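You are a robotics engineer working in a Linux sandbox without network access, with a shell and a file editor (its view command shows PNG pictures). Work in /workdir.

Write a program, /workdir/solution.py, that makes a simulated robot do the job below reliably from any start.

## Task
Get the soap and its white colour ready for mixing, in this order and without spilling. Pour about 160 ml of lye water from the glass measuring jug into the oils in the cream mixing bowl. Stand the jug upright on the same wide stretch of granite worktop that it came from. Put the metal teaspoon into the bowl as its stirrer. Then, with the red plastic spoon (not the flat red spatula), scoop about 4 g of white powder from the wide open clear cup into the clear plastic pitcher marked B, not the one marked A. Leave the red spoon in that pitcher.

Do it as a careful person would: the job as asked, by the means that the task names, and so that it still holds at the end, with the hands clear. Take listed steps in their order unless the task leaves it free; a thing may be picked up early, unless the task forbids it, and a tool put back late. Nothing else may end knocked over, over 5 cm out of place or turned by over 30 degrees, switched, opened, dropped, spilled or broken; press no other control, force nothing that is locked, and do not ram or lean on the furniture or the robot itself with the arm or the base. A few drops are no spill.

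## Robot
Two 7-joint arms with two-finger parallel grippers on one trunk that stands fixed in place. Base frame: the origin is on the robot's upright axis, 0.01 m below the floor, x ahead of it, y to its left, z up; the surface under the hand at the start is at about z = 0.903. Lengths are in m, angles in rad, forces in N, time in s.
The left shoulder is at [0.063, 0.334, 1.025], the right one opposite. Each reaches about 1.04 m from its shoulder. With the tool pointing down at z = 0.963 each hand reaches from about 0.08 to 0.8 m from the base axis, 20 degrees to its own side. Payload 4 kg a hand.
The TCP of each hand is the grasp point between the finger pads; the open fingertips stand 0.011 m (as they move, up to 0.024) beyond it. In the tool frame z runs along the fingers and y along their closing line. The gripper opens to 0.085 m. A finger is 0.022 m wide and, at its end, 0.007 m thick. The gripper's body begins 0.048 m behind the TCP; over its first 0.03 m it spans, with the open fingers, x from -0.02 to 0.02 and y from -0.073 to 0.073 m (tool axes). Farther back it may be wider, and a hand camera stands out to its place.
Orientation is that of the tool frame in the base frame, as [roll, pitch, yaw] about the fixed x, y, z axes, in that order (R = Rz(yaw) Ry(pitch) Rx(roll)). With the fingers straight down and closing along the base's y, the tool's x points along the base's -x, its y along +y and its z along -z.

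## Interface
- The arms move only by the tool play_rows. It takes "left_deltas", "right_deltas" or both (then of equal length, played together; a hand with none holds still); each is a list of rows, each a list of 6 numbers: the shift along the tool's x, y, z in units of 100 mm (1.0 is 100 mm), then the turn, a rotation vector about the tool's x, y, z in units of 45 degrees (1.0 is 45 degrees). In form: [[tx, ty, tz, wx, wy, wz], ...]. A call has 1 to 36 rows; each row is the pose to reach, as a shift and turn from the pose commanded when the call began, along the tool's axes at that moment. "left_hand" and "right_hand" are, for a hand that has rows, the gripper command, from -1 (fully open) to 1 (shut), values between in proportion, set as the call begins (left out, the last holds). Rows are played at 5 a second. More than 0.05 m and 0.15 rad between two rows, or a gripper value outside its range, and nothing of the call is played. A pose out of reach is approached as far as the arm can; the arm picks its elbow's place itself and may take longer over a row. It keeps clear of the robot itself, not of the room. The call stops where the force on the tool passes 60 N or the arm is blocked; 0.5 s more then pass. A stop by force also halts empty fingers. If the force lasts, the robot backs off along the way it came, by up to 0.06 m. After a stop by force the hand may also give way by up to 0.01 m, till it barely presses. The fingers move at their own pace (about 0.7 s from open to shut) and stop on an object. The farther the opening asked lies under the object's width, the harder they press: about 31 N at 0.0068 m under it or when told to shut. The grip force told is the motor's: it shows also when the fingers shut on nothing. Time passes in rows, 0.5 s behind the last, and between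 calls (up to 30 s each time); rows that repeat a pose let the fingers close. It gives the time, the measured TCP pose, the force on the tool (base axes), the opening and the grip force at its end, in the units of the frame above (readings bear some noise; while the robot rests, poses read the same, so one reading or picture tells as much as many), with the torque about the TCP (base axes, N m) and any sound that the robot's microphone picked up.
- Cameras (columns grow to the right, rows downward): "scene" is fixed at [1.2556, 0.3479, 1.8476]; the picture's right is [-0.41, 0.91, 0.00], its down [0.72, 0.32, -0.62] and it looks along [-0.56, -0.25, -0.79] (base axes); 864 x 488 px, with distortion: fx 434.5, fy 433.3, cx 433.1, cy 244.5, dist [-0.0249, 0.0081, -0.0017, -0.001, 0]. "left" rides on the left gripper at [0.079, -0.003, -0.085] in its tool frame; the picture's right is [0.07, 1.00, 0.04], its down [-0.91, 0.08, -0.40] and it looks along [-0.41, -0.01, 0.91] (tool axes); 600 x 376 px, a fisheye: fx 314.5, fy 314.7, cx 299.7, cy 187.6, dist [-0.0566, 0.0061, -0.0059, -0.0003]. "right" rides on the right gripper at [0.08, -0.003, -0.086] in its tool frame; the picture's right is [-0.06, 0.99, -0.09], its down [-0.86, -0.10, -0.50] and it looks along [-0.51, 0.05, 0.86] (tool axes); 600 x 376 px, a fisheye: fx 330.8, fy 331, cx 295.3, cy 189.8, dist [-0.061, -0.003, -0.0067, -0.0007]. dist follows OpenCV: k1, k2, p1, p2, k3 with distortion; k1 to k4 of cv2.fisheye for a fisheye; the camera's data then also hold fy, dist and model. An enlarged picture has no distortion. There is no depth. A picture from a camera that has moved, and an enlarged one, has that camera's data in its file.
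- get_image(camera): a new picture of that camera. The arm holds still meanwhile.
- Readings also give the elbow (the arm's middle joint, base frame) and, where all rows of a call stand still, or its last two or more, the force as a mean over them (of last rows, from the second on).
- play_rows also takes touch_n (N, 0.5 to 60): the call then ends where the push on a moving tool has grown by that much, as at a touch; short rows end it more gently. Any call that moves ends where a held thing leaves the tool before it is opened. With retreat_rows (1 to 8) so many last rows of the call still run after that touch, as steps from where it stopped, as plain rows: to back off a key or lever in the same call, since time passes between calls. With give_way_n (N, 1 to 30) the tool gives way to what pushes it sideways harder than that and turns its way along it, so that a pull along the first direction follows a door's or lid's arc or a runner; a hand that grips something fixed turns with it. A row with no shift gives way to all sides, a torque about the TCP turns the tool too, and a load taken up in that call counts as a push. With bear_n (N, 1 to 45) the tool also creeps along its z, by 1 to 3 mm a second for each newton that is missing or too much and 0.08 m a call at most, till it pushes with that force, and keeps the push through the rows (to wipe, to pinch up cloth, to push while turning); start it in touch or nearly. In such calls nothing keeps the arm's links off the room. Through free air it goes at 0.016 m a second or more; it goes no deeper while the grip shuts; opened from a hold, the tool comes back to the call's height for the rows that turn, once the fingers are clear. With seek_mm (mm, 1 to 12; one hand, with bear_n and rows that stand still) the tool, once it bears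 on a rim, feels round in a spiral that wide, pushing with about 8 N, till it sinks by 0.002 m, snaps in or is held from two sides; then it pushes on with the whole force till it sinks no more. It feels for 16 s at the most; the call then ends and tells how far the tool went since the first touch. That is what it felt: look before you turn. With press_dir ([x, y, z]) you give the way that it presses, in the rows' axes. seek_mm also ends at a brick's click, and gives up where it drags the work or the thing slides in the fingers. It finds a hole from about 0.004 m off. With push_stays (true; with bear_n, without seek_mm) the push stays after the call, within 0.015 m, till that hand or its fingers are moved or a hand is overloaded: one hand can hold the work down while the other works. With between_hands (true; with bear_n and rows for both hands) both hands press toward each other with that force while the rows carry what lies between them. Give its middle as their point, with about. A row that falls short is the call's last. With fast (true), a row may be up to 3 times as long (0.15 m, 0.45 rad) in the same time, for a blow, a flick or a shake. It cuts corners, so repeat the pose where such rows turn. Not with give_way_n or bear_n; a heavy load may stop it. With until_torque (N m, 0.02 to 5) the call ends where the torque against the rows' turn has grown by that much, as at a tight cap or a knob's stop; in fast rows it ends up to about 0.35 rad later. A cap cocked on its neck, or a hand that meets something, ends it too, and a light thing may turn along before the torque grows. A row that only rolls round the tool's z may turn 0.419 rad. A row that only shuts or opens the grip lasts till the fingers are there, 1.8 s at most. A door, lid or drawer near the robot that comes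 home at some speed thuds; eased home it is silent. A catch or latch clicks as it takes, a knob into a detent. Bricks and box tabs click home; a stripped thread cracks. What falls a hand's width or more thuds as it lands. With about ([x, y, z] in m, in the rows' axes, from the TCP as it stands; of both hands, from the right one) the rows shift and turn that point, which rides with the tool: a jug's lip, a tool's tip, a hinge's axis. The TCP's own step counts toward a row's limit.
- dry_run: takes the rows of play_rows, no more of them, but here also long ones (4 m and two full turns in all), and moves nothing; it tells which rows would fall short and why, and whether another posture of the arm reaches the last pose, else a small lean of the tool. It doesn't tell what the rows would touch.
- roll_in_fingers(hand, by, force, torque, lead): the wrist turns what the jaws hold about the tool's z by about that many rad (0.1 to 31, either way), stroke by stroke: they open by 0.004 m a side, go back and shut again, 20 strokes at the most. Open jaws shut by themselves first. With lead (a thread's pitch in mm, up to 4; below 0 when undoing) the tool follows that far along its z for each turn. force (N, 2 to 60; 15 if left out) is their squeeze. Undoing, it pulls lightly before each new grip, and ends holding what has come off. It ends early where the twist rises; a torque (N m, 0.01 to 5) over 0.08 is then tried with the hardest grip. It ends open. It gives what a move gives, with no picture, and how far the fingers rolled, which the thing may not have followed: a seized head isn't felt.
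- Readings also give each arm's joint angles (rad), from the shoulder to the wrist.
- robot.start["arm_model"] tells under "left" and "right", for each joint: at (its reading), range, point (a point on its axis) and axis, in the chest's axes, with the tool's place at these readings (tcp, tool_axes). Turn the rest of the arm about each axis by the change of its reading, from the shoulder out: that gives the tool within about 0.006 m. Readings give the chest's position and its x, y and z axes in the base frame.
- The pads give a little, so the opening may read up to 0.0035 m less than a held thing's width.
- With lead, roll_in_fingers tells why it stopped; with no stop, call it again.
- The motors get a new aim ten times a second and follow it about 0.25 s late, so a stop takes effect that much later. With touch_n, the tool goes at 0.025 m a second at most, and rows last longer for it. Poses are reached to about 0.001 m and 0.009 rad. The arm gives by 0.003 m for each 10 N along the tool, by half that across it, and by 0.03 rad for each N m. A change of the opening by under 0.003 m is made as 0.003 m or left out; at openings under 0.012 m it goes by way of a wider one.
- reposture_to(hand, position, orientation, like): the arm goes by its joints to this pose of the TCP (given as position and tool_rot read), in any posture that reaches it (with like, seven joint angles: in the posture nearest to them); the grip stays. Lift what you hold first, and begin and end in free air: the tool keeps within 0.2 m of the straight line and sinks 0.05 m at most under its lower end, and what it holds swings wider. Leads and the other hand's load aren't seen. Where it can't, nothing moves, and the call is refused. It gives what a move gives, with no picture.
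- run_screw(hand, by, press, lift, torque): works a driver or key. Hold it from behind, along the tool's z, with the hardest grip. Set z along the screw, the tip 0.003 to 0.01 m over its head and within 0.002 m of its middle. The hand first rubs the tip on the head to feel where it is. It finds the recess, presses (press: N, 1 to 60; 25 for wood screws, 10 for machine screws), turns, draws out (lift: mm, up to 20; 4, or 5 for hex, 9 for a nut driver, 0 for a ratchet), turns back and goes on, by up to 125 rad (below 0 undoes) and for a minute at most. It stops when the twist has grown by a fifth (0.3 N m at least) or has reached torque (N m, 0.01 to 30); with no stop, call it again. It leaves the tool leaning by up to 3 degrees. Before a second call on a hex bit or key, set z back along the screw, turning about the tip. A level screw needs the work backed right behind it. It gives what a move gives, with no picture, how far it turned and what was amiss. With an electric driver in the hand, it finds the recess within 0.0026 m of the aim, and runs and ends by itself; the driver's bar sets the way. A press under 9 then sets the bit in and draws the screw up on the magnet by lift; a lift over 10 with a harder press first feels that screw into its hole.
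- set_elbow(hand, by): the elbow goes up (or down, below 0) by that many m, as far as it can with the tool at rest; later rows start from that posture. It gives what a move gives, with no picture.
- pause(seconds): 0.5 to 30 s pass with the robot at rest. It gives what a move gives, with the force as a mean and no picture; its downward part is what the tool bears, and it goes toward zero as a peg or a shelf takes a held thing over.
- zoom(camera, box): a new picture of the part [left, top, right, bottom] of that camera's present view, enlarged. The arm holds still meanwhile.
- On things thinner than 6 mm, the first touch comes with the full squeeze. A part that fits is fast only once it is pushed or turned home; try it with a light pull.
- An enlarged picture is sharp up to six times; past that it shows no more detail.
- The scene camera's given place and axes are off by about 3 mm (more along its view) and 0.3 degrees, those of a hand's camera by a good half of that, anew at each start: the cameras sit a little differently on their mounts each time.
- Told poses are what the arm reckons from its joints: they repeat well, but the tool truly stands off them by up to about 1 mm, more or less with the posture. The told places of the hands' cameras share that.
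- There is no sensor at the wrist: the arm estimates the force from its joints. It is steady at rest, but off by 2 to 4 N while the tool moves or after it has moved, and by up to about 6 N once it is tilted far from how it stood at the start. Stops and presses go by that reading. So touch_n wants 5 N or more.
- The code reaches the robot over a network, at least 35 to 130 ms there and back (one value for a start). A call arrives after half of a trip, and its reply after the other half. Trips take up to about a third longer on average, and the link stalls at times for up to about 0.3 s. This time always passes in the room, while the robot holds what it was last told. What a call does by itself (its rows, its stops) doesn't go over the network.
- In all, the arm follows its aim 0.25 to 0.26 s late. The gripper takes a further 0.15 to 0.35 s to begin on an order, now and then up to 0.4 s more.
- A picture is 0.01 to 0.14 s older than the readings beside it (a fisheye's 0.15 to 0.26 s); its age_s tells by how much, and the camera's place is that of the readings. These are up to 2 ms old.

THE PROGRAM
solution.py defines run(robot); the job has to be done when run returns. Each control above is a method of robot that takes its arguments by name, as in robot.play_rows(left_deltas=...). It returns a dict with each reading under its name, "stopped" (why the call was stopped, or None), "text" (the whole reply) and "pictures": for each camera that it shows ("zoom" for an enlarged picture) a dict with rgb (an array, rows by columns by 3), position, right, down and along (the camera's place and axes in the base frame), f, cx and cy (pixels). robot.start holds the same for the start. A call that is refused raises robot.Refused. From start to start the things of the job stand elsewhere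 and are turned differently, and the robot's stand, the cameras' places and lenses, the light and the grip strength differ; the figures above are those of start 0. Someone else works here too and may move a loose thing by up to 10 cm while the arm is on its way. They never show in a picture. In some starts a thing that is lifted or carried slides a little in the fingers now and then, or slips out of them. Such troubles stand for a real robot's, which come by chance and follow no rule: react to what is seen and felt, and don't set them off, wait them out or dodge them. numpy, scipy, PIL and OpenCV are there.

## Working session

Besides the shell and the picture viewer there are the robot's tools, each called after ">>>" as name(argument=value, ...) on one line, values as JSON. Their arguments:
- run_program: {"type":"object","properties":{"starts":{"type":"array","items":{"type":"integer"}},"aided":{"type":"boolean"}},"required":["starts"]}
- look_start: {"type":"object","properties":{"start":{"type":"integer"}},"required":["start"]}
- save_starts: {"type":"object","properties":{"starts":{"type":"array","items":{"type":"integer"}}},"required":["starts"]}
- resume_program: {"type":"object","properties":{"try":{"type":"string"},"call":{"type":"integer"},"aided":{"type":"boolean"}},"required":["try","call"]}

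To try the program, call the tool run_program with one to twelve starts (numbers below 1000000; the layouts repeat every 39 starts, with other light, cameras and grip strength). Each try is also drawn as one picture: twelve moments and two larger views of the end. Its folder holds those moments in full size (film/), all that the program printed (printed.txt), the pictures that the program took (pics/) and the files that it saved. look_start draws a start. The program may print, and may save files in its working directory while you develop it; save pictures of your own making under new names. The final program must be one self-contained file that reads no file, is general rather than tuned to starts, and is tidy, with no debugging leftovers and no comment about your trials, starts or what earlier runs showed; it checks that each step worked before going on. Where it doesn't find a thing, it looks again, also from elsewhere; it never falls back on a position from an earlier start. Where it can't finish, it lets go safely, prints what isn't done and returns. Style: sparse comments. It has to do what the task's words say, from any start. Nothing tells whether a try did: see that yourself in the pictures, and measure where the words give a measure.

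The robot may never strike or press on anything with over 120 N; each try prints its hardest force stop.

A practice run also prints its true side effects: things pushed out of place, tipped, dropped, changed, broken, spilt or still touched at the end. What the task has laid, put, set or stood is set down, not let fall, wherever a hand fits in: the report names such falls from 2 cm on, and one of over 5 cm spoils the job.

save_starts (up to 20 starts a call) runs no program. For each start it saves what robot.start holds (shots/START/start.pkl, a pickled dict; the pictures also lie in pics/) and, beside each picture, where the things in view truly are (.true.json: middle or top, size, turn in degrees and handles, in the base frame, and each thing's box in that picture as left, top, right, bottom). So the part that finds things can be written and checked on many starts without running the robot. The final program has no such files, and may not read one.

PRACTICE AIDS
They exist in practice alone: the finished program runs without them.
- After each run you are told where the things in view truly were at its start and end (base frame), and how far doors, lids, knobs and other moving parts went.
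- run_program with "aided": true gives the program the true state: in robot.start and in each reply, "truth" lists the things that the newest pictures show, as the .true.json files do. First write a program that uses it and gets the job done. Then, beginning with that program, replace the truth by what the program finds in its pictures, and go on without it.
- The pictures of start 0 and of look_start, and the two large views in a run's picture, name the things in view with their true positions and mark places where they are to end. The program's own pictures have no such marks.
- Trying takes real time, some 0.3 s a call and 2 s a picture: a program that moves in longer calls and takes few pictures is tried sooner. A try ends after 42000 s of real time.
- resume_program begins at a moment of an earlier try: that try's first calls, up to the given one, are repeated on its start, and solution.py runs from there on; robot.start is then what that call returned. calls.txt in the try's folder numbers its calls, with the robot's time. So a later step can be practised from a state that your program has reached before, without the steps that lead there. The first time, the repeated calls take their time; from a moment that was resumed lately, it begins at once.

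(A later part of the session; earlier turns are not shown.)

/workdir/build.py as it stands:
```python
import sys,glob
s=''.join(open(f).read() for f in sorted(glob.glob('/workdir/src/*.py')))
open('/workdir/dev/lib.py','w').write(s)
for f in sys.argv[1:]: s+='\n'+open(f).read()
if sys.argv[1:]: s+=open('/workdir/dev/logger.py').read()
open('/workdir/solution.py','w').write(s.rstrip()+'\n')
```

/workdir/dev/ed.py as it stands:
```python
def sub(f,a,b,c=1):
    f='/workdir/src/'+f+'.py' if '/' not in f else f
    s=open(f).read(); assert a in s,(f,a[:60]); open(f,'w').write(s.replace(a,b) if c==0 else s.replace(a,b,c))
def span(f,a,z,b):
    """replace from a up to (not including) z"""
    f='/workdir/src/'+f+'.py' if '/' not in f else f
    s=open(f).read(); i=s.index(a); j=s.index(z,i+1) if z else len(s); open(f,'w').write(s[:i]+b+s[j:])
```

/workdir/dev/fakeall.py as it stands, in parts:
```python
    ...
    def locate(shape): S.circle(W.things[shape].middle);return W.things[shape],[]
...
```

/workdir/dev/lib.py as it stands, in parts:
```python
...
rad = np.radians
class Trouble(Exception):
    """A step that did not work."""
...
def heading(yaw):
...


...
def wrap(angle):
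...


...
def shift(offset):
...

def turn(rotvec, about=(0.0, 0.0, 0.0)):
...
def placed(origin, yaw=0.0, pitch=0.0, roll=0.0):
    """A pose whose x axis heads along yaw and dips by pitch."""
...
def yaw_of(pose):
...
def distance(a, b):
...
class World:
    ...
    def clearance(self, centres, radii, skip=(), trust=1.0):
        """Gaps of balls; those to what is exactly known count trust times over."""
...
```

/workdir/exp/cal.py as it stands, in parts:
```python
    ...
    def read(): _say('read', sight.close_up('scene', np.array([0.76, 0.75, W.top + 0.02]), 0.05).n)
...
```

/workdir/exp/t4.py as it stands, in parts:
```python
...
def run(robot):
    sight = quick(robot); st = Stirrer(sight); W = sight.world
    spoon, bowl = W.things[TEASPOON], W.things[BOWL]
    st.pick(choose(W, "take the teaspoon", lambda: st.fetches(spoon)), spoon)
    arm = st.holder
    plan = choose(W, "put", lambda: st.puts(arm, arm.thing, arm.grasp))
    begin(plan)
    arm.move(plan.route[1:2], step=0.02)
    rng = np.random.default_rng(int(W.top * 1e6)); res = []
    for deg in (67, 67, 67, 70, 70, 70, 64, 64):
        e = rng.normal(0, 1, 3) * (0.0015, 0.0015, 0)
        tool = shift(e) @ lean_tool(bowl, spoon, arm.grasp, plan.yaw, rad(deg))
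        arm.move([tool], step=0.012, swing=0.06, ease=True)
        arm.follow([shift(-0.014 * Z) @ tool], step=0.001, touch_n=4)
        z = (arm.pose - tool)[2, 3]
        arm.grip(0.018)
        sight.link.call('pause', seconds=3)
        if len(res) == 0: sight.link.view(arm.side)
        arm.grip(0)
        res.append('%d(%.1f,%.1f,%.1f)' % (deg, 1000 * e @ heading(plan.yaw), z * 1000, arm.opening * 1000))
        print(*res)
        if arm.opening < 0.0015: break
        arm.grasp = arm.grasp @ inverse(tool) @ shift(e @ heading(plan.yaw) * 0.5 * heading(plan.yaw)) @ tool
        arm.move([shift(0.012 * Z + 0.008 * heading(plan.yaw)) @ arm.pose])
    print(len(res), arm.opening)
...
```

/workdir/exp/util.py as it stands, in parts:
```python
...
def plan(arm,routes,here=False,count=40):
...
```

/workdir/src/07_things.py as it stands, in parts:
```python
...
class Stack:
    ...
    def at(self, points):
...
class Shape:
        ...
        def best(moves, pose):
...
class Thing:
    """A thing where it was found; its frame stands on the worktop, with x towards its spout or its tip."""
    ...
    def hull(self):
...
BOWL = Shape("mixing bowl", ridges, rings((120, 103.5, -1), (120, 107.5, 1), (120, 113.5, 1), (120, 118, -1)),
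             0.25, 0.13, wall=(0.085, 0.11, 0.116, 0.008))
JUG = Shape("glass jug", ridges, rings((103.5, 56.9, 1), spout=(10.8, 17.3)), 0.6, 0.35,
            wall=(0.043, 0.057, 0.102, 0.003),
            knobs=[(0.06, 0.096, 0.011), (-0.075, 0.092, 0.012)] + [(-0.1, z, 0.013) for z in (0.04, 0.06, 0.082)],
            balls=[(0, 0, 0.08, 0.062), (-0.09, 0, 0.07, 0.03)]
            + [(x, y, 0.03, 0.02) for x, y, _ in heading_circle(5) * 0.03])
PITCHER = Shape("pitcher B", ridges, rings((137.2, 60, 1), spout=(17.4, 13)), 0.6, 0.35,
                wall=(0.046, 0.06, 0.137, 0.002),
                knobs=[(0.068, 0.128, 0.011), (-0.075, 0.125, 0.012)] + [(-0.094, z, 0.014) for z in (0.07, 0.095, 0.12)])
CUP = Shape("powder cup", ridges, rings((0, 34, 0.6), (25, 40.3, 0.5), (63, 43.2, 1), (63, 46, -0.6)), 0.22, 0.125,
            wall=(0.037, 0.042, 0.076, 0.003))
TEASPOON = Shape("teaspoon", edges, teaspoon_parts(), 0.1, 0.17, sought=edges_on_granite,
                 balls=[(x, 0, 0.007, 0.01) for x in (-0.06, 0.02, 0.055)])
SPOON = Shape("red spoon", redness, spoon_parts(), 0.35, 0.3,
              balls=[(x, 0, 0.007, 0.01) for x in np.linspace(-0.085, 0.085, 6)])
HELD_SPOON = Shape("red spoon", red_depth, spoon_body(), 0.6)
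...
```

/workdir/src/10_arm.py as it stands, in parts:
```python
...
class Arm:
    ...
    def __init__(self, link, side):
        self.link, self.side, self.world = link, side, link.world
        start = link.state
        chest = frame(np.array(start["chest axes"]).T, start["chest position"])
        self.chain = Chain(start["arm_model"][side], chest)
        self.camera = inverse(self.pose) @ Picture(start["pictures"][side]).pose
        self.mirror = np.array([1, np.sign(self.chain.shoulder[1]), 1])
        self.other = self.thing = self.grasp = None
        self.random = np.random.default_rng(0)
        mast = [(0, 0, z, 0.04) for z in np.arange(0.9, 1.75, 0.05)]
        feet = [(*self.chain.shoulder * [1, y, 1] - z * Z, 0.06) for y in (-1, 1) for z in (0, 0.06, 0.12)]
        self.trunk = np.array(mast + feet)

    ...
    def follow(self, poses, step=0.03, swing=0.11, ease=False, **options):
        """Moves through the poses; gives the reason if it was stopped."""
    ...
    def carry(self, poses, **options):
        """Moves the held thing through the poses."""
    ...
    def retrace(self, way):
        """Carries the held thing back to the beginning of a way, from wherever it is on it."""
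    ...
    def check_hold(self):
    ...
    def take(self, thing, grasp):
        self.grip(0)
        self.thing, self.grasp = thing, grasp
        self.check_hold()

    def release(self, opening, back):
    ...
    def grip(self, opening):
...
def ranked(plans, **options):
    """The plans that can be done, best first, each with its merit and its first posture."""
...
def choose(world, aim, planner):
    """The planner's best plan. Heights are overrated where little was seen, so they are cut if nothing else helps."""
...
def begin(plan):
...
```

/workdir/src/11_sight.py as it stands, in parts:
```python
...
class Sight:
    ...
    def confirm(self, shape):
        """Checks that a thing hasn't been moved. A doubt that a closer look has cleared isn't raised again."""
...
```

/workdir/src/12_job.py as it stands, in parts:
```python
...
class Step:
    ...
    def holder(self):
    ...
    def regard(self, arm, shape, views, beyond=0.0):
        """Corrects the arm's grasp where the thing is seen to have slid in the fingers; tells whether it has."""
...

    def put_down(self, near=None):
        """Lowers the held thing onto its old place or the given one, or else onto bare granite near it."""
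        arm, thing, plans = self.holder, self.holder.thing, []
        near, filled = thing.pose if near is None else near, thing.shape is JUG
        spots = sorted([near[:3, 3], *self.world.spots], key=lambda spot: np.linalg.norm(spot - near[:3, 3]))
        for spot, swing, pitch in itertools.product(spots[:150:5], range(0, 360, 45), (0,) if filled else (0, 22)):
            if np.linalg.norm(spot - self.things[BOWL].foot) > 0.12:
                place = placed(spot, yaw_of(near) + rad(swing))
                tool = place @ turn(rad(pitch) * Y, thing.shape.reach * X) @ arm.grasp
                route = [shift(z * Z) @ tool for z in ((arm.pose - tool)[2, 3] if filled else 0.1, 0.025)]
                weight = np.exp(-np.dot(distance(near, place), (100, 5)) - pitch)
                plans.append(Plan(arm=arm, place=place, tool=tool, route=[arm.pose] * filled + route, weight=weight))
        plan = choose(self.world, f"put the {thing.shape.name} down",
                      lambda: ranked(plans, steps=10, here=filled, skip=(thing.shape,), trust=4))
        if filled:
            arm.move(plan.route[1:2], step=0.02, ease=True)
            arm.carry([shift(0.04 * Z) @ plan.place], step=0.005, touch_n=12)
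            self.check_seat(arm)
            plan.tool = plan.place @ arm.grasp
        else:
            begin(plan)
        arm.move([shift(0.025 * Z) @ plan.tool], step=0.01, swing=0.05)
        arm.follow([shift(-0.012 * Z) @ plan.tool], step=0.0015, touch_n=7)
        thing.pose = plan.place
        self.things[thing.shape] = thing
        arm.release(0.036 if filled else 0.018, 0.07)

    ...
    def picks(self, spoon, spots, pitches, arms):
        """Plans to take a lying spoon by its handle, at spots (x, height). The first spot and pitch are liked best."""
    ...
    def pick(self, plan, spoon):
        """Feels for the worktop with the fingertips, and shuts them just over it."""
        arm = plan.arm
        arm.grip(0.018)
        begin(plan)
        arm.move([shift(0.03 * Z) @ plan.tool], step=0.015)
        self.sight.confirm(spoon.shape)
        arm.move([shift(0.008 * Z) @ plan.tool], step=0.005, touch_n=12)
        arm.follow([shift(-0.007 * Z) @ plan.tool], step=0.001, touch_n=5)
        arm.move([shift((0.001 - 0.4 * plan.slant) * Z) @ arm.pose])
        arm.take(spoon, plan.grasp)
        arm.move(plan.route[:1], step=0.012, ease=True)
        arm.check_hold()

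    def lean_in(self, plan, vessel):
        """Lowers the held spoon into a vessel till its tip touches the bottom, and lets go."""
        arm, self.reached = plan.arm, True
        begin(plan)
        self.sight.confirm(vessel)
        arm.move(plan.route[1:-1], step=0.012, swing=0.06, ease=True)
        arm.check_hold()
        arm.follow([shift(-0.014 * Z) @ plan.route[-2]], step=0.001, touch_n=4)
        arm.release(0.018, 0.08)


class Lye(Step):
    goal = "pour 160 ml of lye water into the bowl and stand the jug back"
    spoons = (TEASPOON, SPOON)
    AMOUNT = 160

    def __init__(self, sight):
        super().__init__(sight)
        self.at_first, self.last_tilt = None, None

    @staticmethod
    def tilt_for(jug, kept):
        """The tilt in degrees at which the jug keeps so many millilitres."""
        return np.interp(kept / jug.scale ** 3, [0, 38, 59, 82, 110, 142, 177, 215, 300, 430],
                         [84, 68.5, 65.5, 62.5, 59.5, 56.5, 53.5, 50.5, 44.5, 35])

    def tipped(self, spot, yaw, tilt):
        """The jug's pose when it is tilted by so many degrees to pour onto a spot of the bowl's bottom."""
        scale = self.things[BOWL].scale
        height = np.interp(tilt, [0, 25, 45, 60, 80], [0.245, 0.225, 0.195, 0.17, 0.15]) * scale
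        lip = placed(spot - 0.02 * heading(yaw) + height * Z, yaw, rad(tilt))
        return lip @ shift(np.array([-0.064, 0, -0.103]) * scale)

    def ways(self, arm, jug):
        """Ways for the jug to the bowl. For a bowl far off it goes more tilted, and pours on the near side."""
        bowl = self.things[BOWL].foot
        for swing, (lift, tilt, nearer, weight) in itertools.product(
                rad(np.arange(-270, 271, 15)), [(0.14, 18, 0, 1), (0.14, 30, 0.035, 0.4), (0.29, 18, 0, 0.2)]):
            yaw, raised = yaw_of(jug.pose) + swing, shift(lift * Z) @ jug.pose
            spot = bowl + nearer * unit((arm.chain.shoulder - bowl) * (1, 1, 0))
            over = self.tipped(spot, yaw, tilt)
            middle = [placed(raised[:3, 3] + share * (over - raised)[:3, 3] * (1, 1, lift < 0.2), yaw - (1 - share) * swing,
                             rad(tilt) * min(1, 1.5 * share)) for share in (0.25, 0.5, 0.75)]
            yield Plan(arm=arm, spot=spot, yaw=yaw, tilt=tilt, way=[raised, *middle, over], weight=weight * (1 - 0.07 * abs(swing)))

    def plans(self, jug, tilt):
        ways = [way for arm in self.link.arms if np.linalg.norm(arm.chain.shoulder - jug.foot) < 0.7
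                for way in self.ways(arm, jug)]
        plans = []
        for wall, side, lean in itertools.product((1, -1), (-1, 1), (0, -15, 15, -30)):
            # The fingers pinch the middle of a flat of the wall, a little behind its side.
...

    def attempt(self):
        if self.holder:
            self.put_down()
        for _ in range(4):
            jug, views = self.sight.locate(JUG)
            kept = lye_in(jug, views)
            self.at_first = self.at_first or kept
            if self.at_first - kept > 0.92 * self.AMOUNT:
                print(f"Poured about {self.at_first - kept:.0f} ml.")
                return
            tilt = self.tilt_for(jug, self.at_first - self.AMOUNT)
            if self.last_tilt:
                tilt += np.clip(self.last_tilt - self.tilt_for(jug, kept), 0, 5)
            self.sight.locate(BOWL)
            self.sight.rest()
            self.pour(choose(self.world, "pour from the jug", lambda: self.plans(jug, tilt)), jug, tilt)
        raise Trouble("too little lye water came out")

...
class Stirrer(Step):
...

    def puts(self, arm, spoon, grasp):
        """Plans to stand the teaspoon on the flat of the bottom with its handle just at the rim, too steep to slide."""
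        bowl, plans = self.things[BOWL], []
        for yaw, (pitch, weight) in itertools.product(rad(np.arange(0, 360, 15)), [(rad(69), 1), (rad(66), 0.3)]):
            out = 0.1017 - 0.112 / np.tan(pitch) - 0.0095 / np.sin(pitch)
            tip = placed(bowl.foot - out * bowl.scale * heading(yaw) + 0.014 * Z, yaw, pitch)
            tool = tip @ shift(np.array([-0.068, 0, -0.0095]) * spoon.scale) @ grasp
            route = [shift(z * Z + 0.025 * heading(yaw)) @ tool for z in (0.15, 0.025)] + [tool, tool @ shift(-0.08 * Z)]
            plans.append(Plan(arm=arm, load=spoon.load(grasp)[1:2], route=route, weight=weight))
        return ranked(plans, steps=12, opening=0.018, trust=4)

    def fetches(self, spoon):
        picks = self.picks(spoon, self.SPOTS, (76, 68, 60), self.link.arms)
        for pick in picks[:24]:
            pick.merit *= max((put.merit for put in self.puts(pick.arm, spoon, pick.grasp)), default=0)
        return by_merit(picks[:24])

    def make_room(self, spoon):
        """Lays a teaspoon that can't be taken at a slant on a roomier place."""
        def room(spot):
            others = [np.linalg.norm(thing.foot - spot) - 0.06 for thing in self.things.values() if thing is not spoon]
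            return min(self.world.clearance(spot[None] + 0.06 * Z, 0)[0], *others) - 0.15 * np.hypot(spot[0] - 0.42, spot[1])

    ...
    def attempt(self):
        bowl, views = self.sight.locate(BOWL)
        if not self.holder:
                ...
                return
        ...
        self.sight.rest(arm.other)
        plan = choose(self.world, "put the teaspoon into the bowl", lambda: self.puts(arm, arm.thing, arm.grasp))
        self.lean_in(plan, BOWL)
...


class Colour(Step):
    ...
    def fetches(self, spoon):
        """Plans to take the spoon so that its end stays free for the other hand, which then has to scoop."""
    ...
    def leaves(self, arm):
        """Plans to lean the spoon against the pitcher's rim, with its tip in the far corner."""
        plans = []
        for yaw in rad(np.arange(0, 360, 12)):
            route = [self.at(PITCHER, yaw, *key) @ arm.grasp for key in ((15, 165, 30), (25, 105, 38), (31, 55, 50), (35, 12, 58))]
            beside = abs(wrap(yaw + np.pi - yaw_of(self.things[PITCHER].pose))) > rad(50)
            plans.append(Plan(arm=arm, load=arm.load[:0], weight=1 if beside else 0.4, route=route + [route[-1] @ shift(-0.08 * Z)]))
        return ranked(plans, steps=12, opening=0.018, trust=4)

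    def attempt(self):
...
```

View /workdir/v/a.png

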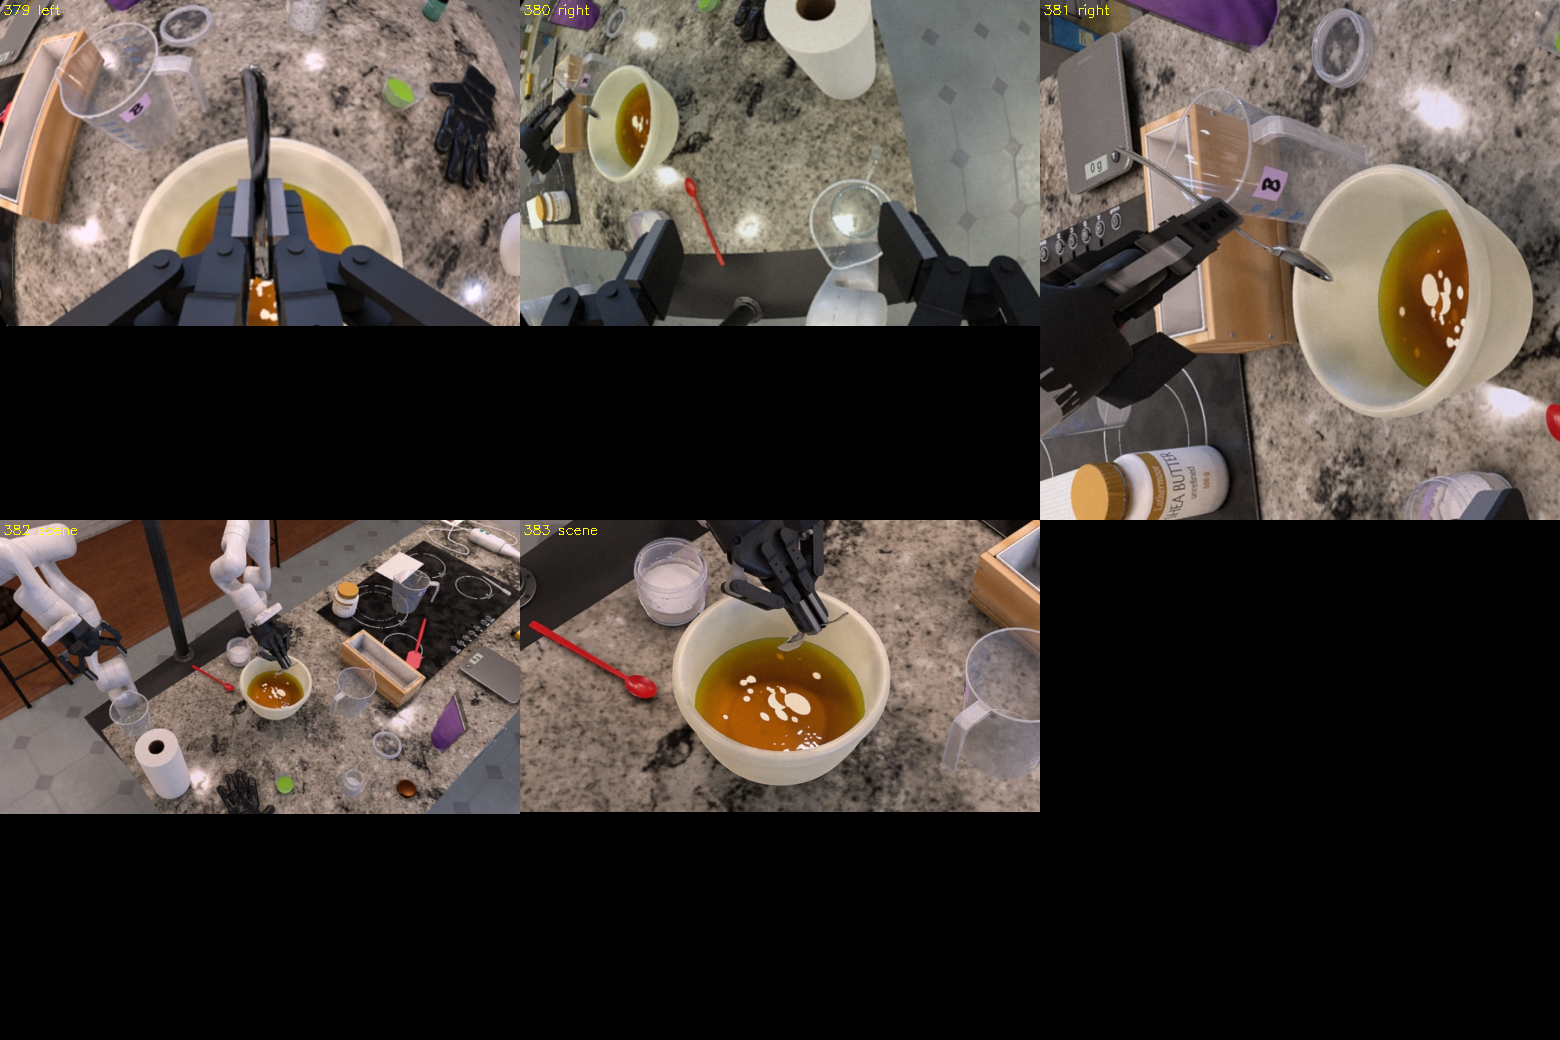

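```bash
cd /workdir && export OPENBLAS_NUM_THREADS=1 && PYTHONPATH=dev:$PYTHONPATH python3 - <<'EOF'
from ed import *
sub('10_arm','self.other = self.thing = self.grasp = None','self.other = self.thing = self.grasp = self.width = None')
sub('10_arm','        self.thing, self.grasp = thing, grasp\n','        self.thing, self.grasp, self.width = thing, grasp, self.opening\n')
span('12_job','    def put_down(self, near=None):','        plan = choose(self.world, f"put the','''    def put_down(self, liking=None):
        """Lowers the held thing onto its old place or bare granite: the nearest place, or the one liked best."""
        arm, thing, plans = self.holder, self.holder.thing, []
        filled = thing.shape is JUG
        spots = [spot for spot in self.world.spots if np.linalg.norm(spot - self.things[BOWL].foot) > 0.12]
        spots.sort(key=lambda spot: np.linalg.norm(spot - thing.foot))
        for spot, swing in itertools.product([thing.foot] + spots[::len(spots) // 40 + 1], range(0, 360, 45)):
            place = placed(spot, yaw_of(thing.pose) + rad(swing))
            weight = liking(place) if liking else np.exp(-np.dot(distance(thing.pose, place), (100, 5)))
            for pitch in (0,) if filled else (0, 22):
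                tool = place @ turn(rad(pitch) * Y, thing.shape.reach * X) @ arm.grasp
                route = [shift(z * Z) @ tool for z in ((arm.pose - tool)[2, 3] if filled else 0.1, 0.025)]
                plans.append(Plan(arm=arm, place=place, tool=tool, route=[arm.pose] * filled + route,
                                  weight=weight * np.exp(-pitch)))
''')
sub('12_job','''        """Feels for the worktop with the fingertips, and shuts them just over it."""''','''        """Feels for the worktop and shuts the fingers just over it: once to centre the spoon, then to hold it."""''')
sub('12_job','''        arm.take(spoon, plan.grasp)
''','''        arm.grip(0)
        arm.grip(0.014)
        arm.take(spoon, plan.grasp)
''')
span('12_job','    def lean_in(self, plan, vessel):','\n\nclass Lye','''    @staticmethod
    def lean(arm, grasp, poses, **more):
        """A plan to take a spoon through the poses; on its way to the last one it is to touch a vessel's bottom."""
        route = [pose @ grasp for pose in poses[:-1]]
        return Plan(arm=arm, poses=poses, route=route + [route[-1] @ shift(-0.08 * Z)], load=np.zeros((0, 4)), **more)

    def lean_in(self, plan, vessel):
        """Lowers the held spoon into a vessel till its tip touches the bottom, and lets go."""
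        arm = plan.arm
        begin(plan)
        self.reached = True
        views = self.sight.confirm(vessel)
        if arm.thing.shape is SPOON:
            self.regard(arm, HELD_SPOON, views, beyond=0.003)
        arm.carry(plan.poses[:-1], step=0.012, swing=0.06, ease=True)
        arm.follow([plan.poses[-1] @ arm.grasp], step=0.001, touch_n=4)
        arm.check_hold()
        if arm.thing.shape is TEASPOON and abs(arm.opening - arm.width) > 0.001:
            arm.retrace(plan.poses)
            self.put_down()
            raise Trouble("the teaspoon turned in the fingers")
        arm.release(0.018, 0.08)
''')
span('12_job','''            tip = placed(bowl.foot - out * bowl.scale''','    def fetches(self, spoon):','''            tip = placed(bowl.foot - out * bowl.scale * heading(yaw) + 0.0055 * Z, yaw, pitch)
            over, deep = (tip @ shift(np.array([x - 0.068, 0, -0.0095]) * bowl.scale) for x in (-0.016, 0.006))
            poses = [shift(z * Z + 0.025 * heading(yaw)) @ over for z in (0.145, 0.025)] + [over, deep]
            plans.append(self.lean(arm, grasp, poses, weight=weight))
        return ranked(plans, steps=12, opening=0.018, trust=4)

''')
sub('12_job','def puts(self, arm, spoon, grasp):','def puts(self, arm, grasp):')
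sub('12_job','self.puts(pick.arm, spoon, pick.grasp)','self.puts(pick.arm, pick.grasp)')
sub('12_job','self.puts(arm, arm.thing, arm.grasp)','self.puts(arm, arm.grasp)')
span('12_job','''        def room(spot):''','''    def attempt(self):
        bowl, views''','''        def liking(place):
            laid = Thing(TEASPOON, place, spoon.scale, spoon.score)
            room = self.world.clearance(laid.hull() + 0.06 * Z, 0).min()
            return room * max([1e-3] + [pick.merit for pick in self.picks(laid, self.SPOTS[:1], (68,), self.link.arms)])

        self.pick(choose(self.world, "take the teaspoon",
                         lambda: self.picks(spoon, self.SPOTS, (80, 90, 70, 102), self.link.arms)), spoon)
        self.put_down(liking)

''')
span('12_job','''            route = [self.at(PITCHER, yaw, *key) @ arm.grasp''','''        return ranked(plans, steps=12, opening=0.018, trust=4)

    def attempt(self):
        self.sight.locate(CUP)''','''            beside = abs(wrap(yaw + np.pi - yaw_of(self.things[PITCHER].pose))) > rad(50)
            poses = [self.at(PITCHER, yaw, *key) for key in keys]
            plans.append(self.lean(arm, arm.grasp, poses, weight=1 if beside else 0.4))
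''')
sub('12_job','''with its tip in the far corner."""
        plans = []
''','''with its tip in the far corner."""
        plans, keys = [], [(15, 165, 30), (25, 105, 38), (31, 55, 50), (35, 12, 58), (35, -2, 58)]
''')
EOF
python3 build.py && time timeout 570 python3 dev/fakeall.py 0 1 5 9 12 14 19 24 030_start19538 030_start23409 030_start3905 030_start15600 030_start11718 030_start7816 2>&1 | cut -c1-250
```

```text
0*  Trouble: there is no way to pour from the jug.
1* take T 0.17 !! 63 left slack 0.04 err 0.0 [ 0.0873  1.0442  0.0009  0.3116 -0.122   2.0017 -0.5098]
5* take T 0.43|put T down 0.06|take R 0.42 
9* take T 0.45|put T down 0.05 
12  put T down 0.04 
14* take T 0.20|take R 0.25 
19* take T 0.16|take R 0.45|scoop 0.48 !! 63 left slack 0.01 err 0.0 [-0.2961 -0.2569  0.0512  2.5206 -0.2866  0.7778 -1.8848]
  !! 64 left slack 0.01 err 0.0 [-0.2966 -0.2595  0.0506  2.5179 -0.2852  0.7829 -1.887 ]
  !! 65 left slack 0.01 err 0.0 [-0.2966 -0.2595  0.0506  2.5179 -0.2852  0.7829 -1.887 ]
  !! 66 left slack 0.01 err 0.0 [-0.2966 -0.2595  0.0506  2.5179 -0.2852  0.7829 -1.887 ]
  !! 67 left slack 0.01 err 0.0 [-0.2966 -0.2595  0.0506  2.5179 -0.2852  0.7829 -1.887 ]
  !! 68 left slack 0.02 err 0.0 [-0.3189 -0.402   0.0262  2.2766 -0.2213  1.1549 -2.0041]
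24* take T 0.27|take R 0.30 
030_start19538  take T 0.01|put T down 0.05|take T 0.45|take R 0.16|scoop 0.24 
030_start23409* take T 0.37|put T down 0.05 
030_start3905* take T 0.42|put T down 0.06|take R 0.40 
030_start15600* pour from ju 0.40|take T 0.38|take R 0.12 
030_start11718  take T 0.20|take R 0.09 
030_start7816* pour from ju 0.20|put glass ju 0.19|take T 0.45|take R 0.47|scoop 0.49 
real	2m11.572s
user	4m11.860s
sys	0m6.414s
```

```bash
cd /workdir && python3 build.py exp/trace.py && python3 -m pyflakes solution.py 2>/dev/null | head; python3 -c "
import ast;ast.parse(open('solution.py').read())
print([39*(1000+37*i)+l for i,l in enumerate((1,2,3,4,6,7,8,10,11,12,14,19))])"; df -h /workdir | tail -1; du -sh runs
```

```text
[39001, 40445, 41889, 43333, 44778, 46222, 47666, 49111, 50555, 51999, 53444, 54892]
/dev/vda        252G  4.1G   78G   6% /
2.5G	runs
```

>>> run_program(starts=[39001,40445,41889,43333,44778,46222,47666,49111,50555,51999,53444,54892])

```text
start 39001: the program ran to its end; ended at 542 s after 364 calls; force stops 0; side effects: none; picture: runs/034_start39001/film.png
truly, at the start (base frame, m): glass measuring jug middle [0.425, -0.229, 0.949], turned -30.0 degrees; mixing bowl middle [0.682, -0.112, 0.957], turned 132.0 degrees; teaspoon middle [0.646, 0.237, 0.903], turned -158.0 degrees; plastic spoon middle [0.374, 0.111, 0.899], turned -139.0 degrees; clear powder cup middle [0.526, 0.062, 0.935], turned -129.0 degrees; plastic pitcher middle [0.794, 0.043, 0.965], turned 136.0 degrees
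truly, at the end (base frame, m): glass measuring jug middle [0.427, -0.228, 0.949], turned -30.0 degrees; mixing bowl middle [0.682, -0.112, 0.957], turned 132.0 degrees; teaspoon middle [0.746, -0.149, 0.963], turned 149.0 degrees; plastic spoon middle [0.773, 0.049, 0.977], turned 12.0 degrees; clear powder cup middle [0.526, 0.062, 0.935], turned -129.0 degrees; plastic pitcher middle [0.795, 0.043, 0.965], turned 136.0 degrees
truly, parts that move: top tool chest drawer slides from 0 (shut) to 466 (open) mm: 0 at the start, 0 to 0 on the way, 0 at the end
real 5497 s |   #362 t538 area_in 666 (0.1s)

start 40445: the program ran to its end; ended at 536 s after 382 calls; force stops 0; side effects: none; picture: runs/034_start40445/film.png
truly, at the start (base frame, m): glass measuring jug middle [0.456, -0.493, 0.945], turned -114.0 degrees; mixing bowl middle [0.577, -0.078, 0.953], turned -94.0 degrees; granite worktop top [0.618, -0.172, 0.892], turned 176.0 degrees; teaspoon middle [0.29, 0.168, 0.899], turned -64.0 degrees; plastic spoon middle [0.257, -0.152, 0.895], turned 100.0 degrees; clear powder cup middle [0.37, -0.184, 0.931], turned -96.0 degrees; plastic pitcher middle [0.553, 0.126, 0.961], turned 10.0 degrees
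truly, at the end (base frame, m): glass measuring jug middle [0.458, -0.495, 0.945], turned -117.0 degrees; mixing bowl middle [0.577, -0.078, 0.953], turned -94.0 degrees; granite worktop top [0.618, -0.172, 0.892], turned 176.0 degrees; teaspoon middle [0.558, -0.005, 0.959], turned -76.0 degrees; plastic spoon middle [0.56, 0.141, 0.973], turned -70.0 degrees; clear powder cup middle [0.37, -0.184, 0.931], turned -96.0 degrees; plastic pitcher middle [0.553, 0.125, 0.961], turned 11.0 degrees
truly, parts that move: top tool chest drawer slides from 0 (shut) to 468 (open) mm: 0 at the start, 0 to 0 on the way, 0 at the end
real 5184 s |   #380 t530 area_in 870 (0.1s)

start 41889: the program ran to its end; ended at 519 s after 371 calls; force stops 0; side effects: none; picture: runs/034_start41889/film.png
truly, at the start (base frame, m): glass measuring jug middle [0.481, -0.304, 0.949], turned 126.0 degrees; mixing bowl middle [0.579, 0.009, 0.957], turned -170.0 degrees; teaspoon middle [0.273, 0.357, 0.904], turned 178.0 degrees; plastic spoon middle [0.338, -0.074, 0.9], turned 117.0 degrees; clear powder cup middle [0.292, 0.122, 0.936], turned 123.0 degrees; plastic pitcher middle [0.648, 0.269, 0.966], turned 152.0 degrees
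truly, at the end (base frame, m): glass measuring jug middle [0.481, -0.306, 0.949], turned 126.0 degrees; mixing bowl middle [0.579, 0.009, 0.957], turned -170.0 degrees; granite worktop top [0.661, 0.003, 0.897], turned -174.0 degrees; teaspoon middle [0.645, -0.029, 0.964], turned 149.0 degrees; plastic spoon middle [0.63, 0.26, 0.978], turned 72.0 degrees; clear powder cup middle [0.292, 0.122, 0.936], turned 123.0 degrees; plastic pitcher middle [0.648, 0.269, 0.966], turned 152.0 degrees
real 5032 s |   #369 t514 area_in 958 (0.1s)

start 43333: the program ran to its end; ended at 892 s after 607 calls; force stops 0; side effects: none; picture: runs/034_start43333/film.png
truly, at the start (base frame, m): glass measuring jug middle [0.502, -0.294, 0.944], turned 125.0 degrees; mixing bowl middle [0.61, -0.03, 0.952], turned 180.0 degrees; teaspoon middle [0.395, 0.34, 0.899], turned -166.0 degrees; plastic spoon middle [0.32, -0.232, 0.895], turned 91.0 degrees; clear powder cup middle [0.51, 0.175, 0.93], turned 40.0 degrees; plastic pitcher middle [0.665, 0.191, 0.96], turned 16.0 degrees; tub lid middle [0.406, 0.519, 1.003], turned -16.0 degrees
truly, at the end (base frame, m): glass measuring jug middle [0.504, -0.292, 0.944], turned 125.0 degrees; mixing bowl middle [0.61, -0.03, 0.952], turned 180.0 degrees; granite worktop top [0.641, -0.059, 0.892], turned 180.0 degrees; teaspoon middle [0.681, -0.01, 0.958], turned -171.0 degrees; plastic spoon middle [0.673, 0.208, 0.972], turned -65.0 degrees; clear powder cup middle [0.51, 0.175, 0.93], turned 40.0 degrees; plastic pitcher middle [0.665, 0.191, 0.96], turned 16.0 degrees; tub lid middle [0.406, 0.519, 1.003], turned -16.0 degrees; shea butter tub middle [0.406, 0.519, 0.952], turned -16.0 degrees
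truly, parts that move: kitchen scale tare button slides from 0 (shut) to 2 (open) mm: -0 at the start, -0 to -0 on the way, -0 at the end
real 6341 s |   #604 t887 area_in 1025 (0.1s)

start 44778: the program ran to its end; ended at 634 s after 451 calls; force stops 0; side effects: none; picture: runs/034_start44778/film.png
truly, at the start (base frame, m): glass measuring jug middle [0.3, -0.434, 0.958], turned -73.0 degrees; mixing bowl middle [0.563, -0.13, 0.966], turned 175.0 degrees; teaspoon middle [0.247, -0.082, 0.912], turned 150.0 degrees; plastic spoon middle [0.365, 0.165, 0.908], turned -81.0 degrees; clear powder cup middle [0.305, 0.028, 0.944], turned -9.0 degrees; plastic pitcher middle [0.576, 0.116, 0.975], turned -22.0 degrees; washing-up liquid pump middle [0.484, -0.434, 1.077], slid to -0.0 (shut 0.0, open 0.013); washing-up liquid bottle middle [0.478, -0.425, 0.976], turned 34.0 degrees; purple mica pouch middle [0.42, 0.463, 1.012], turned -1.0 degrees; wooden soap mould middle [0.647, 0.281, 0.95], turned 176.0 degrees
truly, at the end (base frame, m): glass measuring jug middle [0.301, -0.435, 0.958], turned -72.0 degrees; mixing bowl middle [0.563, -0.13, 0.966], turned 175.0 degrees; granite worktop top [0.592, -0.163, 0.905], turned 175.0 degrees; plastic spoon middle [0.587, 0.097, 0.987], turned 96.0 degrees; clear powder cup middle [0.305, 0.028, 0.944], turned -9.0 degrees; plastic pitcher middle [0.576, 0.116, 0.975], turned -21.0 degrees; washing-up liquid pump middle [0.484, -0.434, 1.077], slid to -0.0 (shut 0.0, open 0.013); purple mica pouch middle [0.42, 0.463, 1.012], turned -1.0 degrees; washing-up liquid bottle middle [0.478, -0.425, 0.976], turned 34.0 degrees
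truly, parts that move: washing-up liquid pump slides from 0 (shut) to 13 (open) mm: -0 at the start, -0 to -0 on the way, -0 at the end
real 5777 s |   #448 t629 area_in 960 (0.1s)

start 46222: the program ran to its end; ended at 656 s after 425 calls; force stops 0; side effects: none; picture: runs/034_start46222/film.png
truly, at the start (base frame, m): glass measuring jug middle [0.32, -0.237, 0.951], turned -9.0 degrees; mixing bowl middle [0.614, -0.005, 0.96], turned 173.0 degrees; teaspoon middle [0.371, 0.277, 0.906], turned -98.0 degrees; plastic spoon middle [0.246, 0.0, 0.902], turned -97.0 degrees; clear powder cup middle [0.377, 0.131, 0.938], turned -70.0 degrees; plastic pitcher middle [0.651, 0.199, 0.968], turned 9.0 degrees; kitchen roll middle [0.487, -0.341, 1.012], turned -10.0 degrees; washing-up liquid pump middle [0.502, 0.448, 1.068], slid to -0.0 (shut 0.0, open 0.013); washing-up liquid bottle middle [0.498, 0.438, 0.969], turned 158.0 degrees
truly, at the end (base frame, m): glass measuring jug middle [0.322, -0.238, 0.951], turned -8.0 degrees; mixing bowl middle [0.614, -0.006, 0.96], turned 173.0 degrees; granite worktop top [0.643, -0.039, 0.899], turned 173.0 degrees; plastic spoon middle [0.655, 0.211, 0.98], turned -57.0 degrees; clear powder cup middle [0.377, 0.131, 0.938], turned -70.0 degrees; plastic pitcher middle [0.652, 0.198, 0.968], turned 8.0 degrees; washing-up liquid pump middle [0.502, 0.448, 1.068], slid to -0.0 (shut 0.0, open 0.013); kitchen roll middle [0.487, -0.341, 1.012], turned -10.0 degrees; washing-up liquid bottle middle [0.498, 0.438, 0.969], turned 158.0 degrees
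truly, parts that move: washing-up liquid pump slides from 0 (shut) to 13 (open) mm: -0 at the start, -0 to -0 on the way, -0 at the end
real 5853 s |   #422 t650 area_in 1351 (0.1s)

start 47666: the program ran to its end; ended at 581 s after 403 calls; force stops 0; side effects: teaspoon was let fall 3 cm into its place; picture: runs/034_start47666/film.png
truly, at the start (base frame, m): glass measuring jug middle [0.394, -0.319, 0.955], turned -19.0 degrees; mixing bowl middle [0.614, -0.089, 0.964], turned 173.0 degrees; teaspoon middle [0.4, 0.333, 0.909], turned -155.0 degrees; plastic spoon middle [0.267, -0.096, 0.905], turned -58.0 degrees; clear powder cup middle [0.421, 0.025, 0.942], turned 125.0 degrees; plastic pitcher middle [0.689, 0.19, 0.972], turned -173.0 degrees
truly, at the end (base frame, m): glass measuring jug middle [0.4, -0.32, 0.955], turned -21.0 degrees; mixing bowl middle [0.614, -0.089, 0.964], turned 173.0 degrees; granite worktop top [0.642, -0.122, 0.902], turned 173.0 degrees; plastic spoon middle [0.671, 0.177, 0.984], turned 57.0 degrees; clear powder cup middle [0.421, 0.025, 0.942], turned 125.0 degrees; plastic pitcher middle [0.69, 0.19, 0.972], turned -174.0 degrees
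real 5884 s |   #401 t576 area_in 836 (0.1s)

start 49111: the program ran to its end; ended at 604 s after 441 calls; force stops 0; side effects: none; picture: runs/034_start49111/film.png
truly, at the start (base frame, m): glass measuring jug middle [0.364, -0.351, 0.958], turned -156.0 degrees; mixing bowl middle [0.581, -0.077, 0.966], turned -178.0 degrees; teaspoon middle [0.425, 0.288, 0.912], turned -121.0 degrees; plastic spoon middle [0.369, -0.091, 0.908], turned 87.0 degrees; clear powder cup middle [0.339, 0.083, 0.944], turned 55.0 degrees; plastic pitcher middle [0.664, 0.144, 0.975], turned -26.0 degrees; tub lid middle [0.41, 0.516, 1.019], turned -120.0 degrees
truly, at the end (base frame, m): glass measuring jug middle [0.364, -0.352, 0.958], turned -156.0 degrees; mixing bowl middle [0.581, -0.077, 0.966], turned -178.0 degrees; granite worktop top [0.671, -0.114, 0.905], turned 180.0 degrees; teaspoon middle [0.647, -0.115, 0.973], turned 148.0 degrees; plastic spoon middle [0.669, 0.125, 0.988], turned 72.0 degrees; clear powder cup middle [0.339, 0.083, 0.944], turned 55.0 degrees; plastic pitcher middle [0.664, 0.144, 0.975], turned -26.0 degrees; tub lid middle [0.41, 0.516, 1.019], turned -120.0 degrees; sodium hydroxide tub middle [0.41, 0.516, 0.966], turned -120.0 degrees
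real 5583 s |   #439 t599 area_in 1550 (0.1s)

start 50555: the program ran to its end; ended at 595 s after 407 calls; force stops 0; side effects: none; picture: runs/034_start50555/film.png
truly, at the start (base frame, m): glass measuring jug middle [0.357, -0.385, 0.949], turned -86.0 degrees; mixing bowl middle [0.631, -0.085, 0.957], turned 177.0 degrees; granite worktop top [0.662, -0.116, 0.898], turned 177.0 degrees; teaspoon middle [0.314, 0.075, 0.904], turned 78.0 degrees; plastic spoon middle [0.306, -0.121, 0.9], turned 4.0 degrees; clear powder cup middle [0.442, 0.157, 0.936], turned 4.0 degrees; plastic pitcher middle [0.621, 0.141, 0.966], turned 88.0 degrees; washing-up liquid pump middle [0.641, -0.355, 1.065], slid to -0.0 (shut 0.0, open 0.013); washing-up liquid bottle middle [0.643, -0.344, 0.967], turned -10.0 degrees
truly, at the end (base frame, m): glass measuring jug middle [0.357, -0.385, 0.949], turned -86.0 degrees; mixing bowl middle [0.631, -0.085, 0.957], turned 177.0 degrees; granite worktop top [0.662, -0.116, 0.898], turned 177.0 degrees; teaspoon middle [0.684, -0.138, 0.964], turned 135.0 degrees; plastic spoon middle [0.618, 0.138, 0.978], turned 74.0 degrees; clear powder cup middle [0.442, 0.157, 0.936], turned 4.0 degrees; plastic pitcher middle [0.621, 0.141, 0.966], turned 88.0 degrees; washing-up liquid pump middle [0.641, -0.355, 1.065], slid to -0.0 (shut 0.0, open 0.013)
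truly, parts that move: washing-up liquid pump slides from 0 (shut) to 13 (open) mm: -0 at the start, -0 to -0 on the way, -0 at the end
real 5109 s |   #405 t589 area_in 974 (0.1s)

start 51999: the program ran to its end; ended at 613 s after 422 calls; force stops 0; side effects: none; picture: runs/034_start51999/film.png
truly, at the start (base frame, m): glass measuring jug middle [0.39, -0.234, 0.935], turned -161.0 degrees; mixing bowl middle [0.589, -0.01, 0.943], turned -177.0 degrees; teaspoon middle [0.404, 0.152, 0.889], turned 123.0 degrees; plastic spoon middle [0.222, -0.198, 0.885], turned 84.0 degrees; clear powder cup middle [0.264, 0.069, 0.921], turned -132.0 degrees; plastic pitcher middle [0.6, 0.22, 0.951], turned 73.0 degrees; washing-up liquid pump middle [0.646, -0.347, 1.051], slid to -0.0 (shut 0.0, open 0.013)
truly, at the end (base frame, m): glass measuring jug middle [0.389, -0.236, 0.935], turned -163.0 degrees; mixing bowl middle [0.589, -0.01, 0.943], turned -177.0 degrees; granite worktop top [0.623, -0.038, 0.882], turned -177.0 degrees; teaspoon middle [0.661, -0.029, 0.949], turned 166.0 degrees; plastic spoon middle [0.597, 0.217, 0.964], turned 58.0 degrees; clear powder cup middle [0.264, 0.069, 0.921], turned -132.0 degrees; plastic pitcher middle [0.6, 0.221, 0.951], turned 73.0 degrees
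truly, parts that move: washing-up liquid pump slides from 0 (shut) to 13 (open) mm: -0 at the start, -0 to -0 on the way, -0 at the end
real 5179 s |   #419 t608 area_in 1120 (0.1s)

start 53444: the program ran to its end; ended at 711 s after 471 calls; force stops 0; side effects: none; picture: runs/034_start53444/film.png
truly, at the start (base frame, m): glass measuring jug middle [0.21, -0.131, 0.945], turned -101.0 degrees; mixing bowl middle [0.546, -0.053, 0.954], turned -180.0 degrees; teaspoon middle [0.243, 0.207, 0.901], turned 129.0 degrees; plastic spoon middle [0.228, -0.315, 0.896], turned 23.0 degrees; clear powder cup middle [0.359, 0.112, 0.932], turned -26.0 degrees; plastic pitcher middle [0.59, 0.167, 0.962], turned -48.0 degrees; wooden soap mould middle [0.587, 0.355, 0.937], turned -175.0 degrees; blue mica pouch middle [0.512, -0.404, 0.993], turned 16.0 degrees
truly, at the end (base frame, m): glass measuring jug middle [0.211, -0.131, 0.945], turned -101.0 degrees; mixing bowl middle [0.546, -0.053, 0.954], turned -180.0 degrees; granite worktop top [0.577, -0.082, 0.894], turned -180.0 degrees; teaspoon middle [0.598, -0.106, 0.96], turned 141.0 degrees; plastic spoon middle [0.591, 0.172, 0.974], turned -58.0 degrees; clear powder cup middle [0.359, 0.112, 0.932], turned -26.0 degrees; plastic pitcher middle [0.591, 0.166, 0.962], turned -48.0 degrees; blue mica pouch middle [0.512, -0.404, 0.993], turned 16.0 degrees
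truly, parts that move: washing-up liquid pump slides from 0 (shut) to 13 (open) mm: -0 at the start, -0 to -0 on the way, -0 at the end
real 5667 s |   #467 t706 area_in 881 (0.1s)

start 54892: the program ran to its end; ended at 576 s after 387 calls; force stops 0; side effects: none; picture: runs/034_start54892/film.png
truly, at the start (base frame, m): glass measuring jug middle [0.298, -0.198, 0.964], turned -14.0 degrees; mixing bowl middle [0.604, 0.052, 0.972], turned -175.0 degrees; teaspoon middle [0.254, 0.319, 0.918], turned -41.0 degrees; plastic spoon middle [0.545, -0.18, 0.914], turned 99.0 degrees; clear powder cup middle [0.317, 0.195, 0.95], turned 74.0 degrees; plastic pitcher middle [0.527, 0.304, 0.981], turned 8.0 degrees
truly, at the end (base frame, m): glass measuring jug middle [0.299, -0.197, 0.964], turned -15.0 degrees; mixing bowl middle [0.604, 0.052, 0.972], turned -175.0 degrees; granite worktop top [0.639, 0.025, 0.911], turned -175.0 degrees; teaspoon middle [0.678, 0.072, 0.979], turned -165.0 degrees; plastic spoon middle [0.525, 0.321, 0.996], turned -47.0 degrees; clear powder cup middle [0.317, 0.195, 0.95], turned 74.0 degrees; plastic pitcher middle [0.528, 0.303, 0.981], turned 8.0 degrees
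truly, parts that move: washing-up liquid pump slides from 0 (shut) to 13 (open) mm: -0 at the start, -0 to -0 on the way, -0 at the end; top tool chest drawer slides from 0 (shut) to 475 (open) mm: 0 at the start, 0 to 0 on the way, 0 at the end
real 5380 s |   #384 t571 area_in 842 (0.1s)
```

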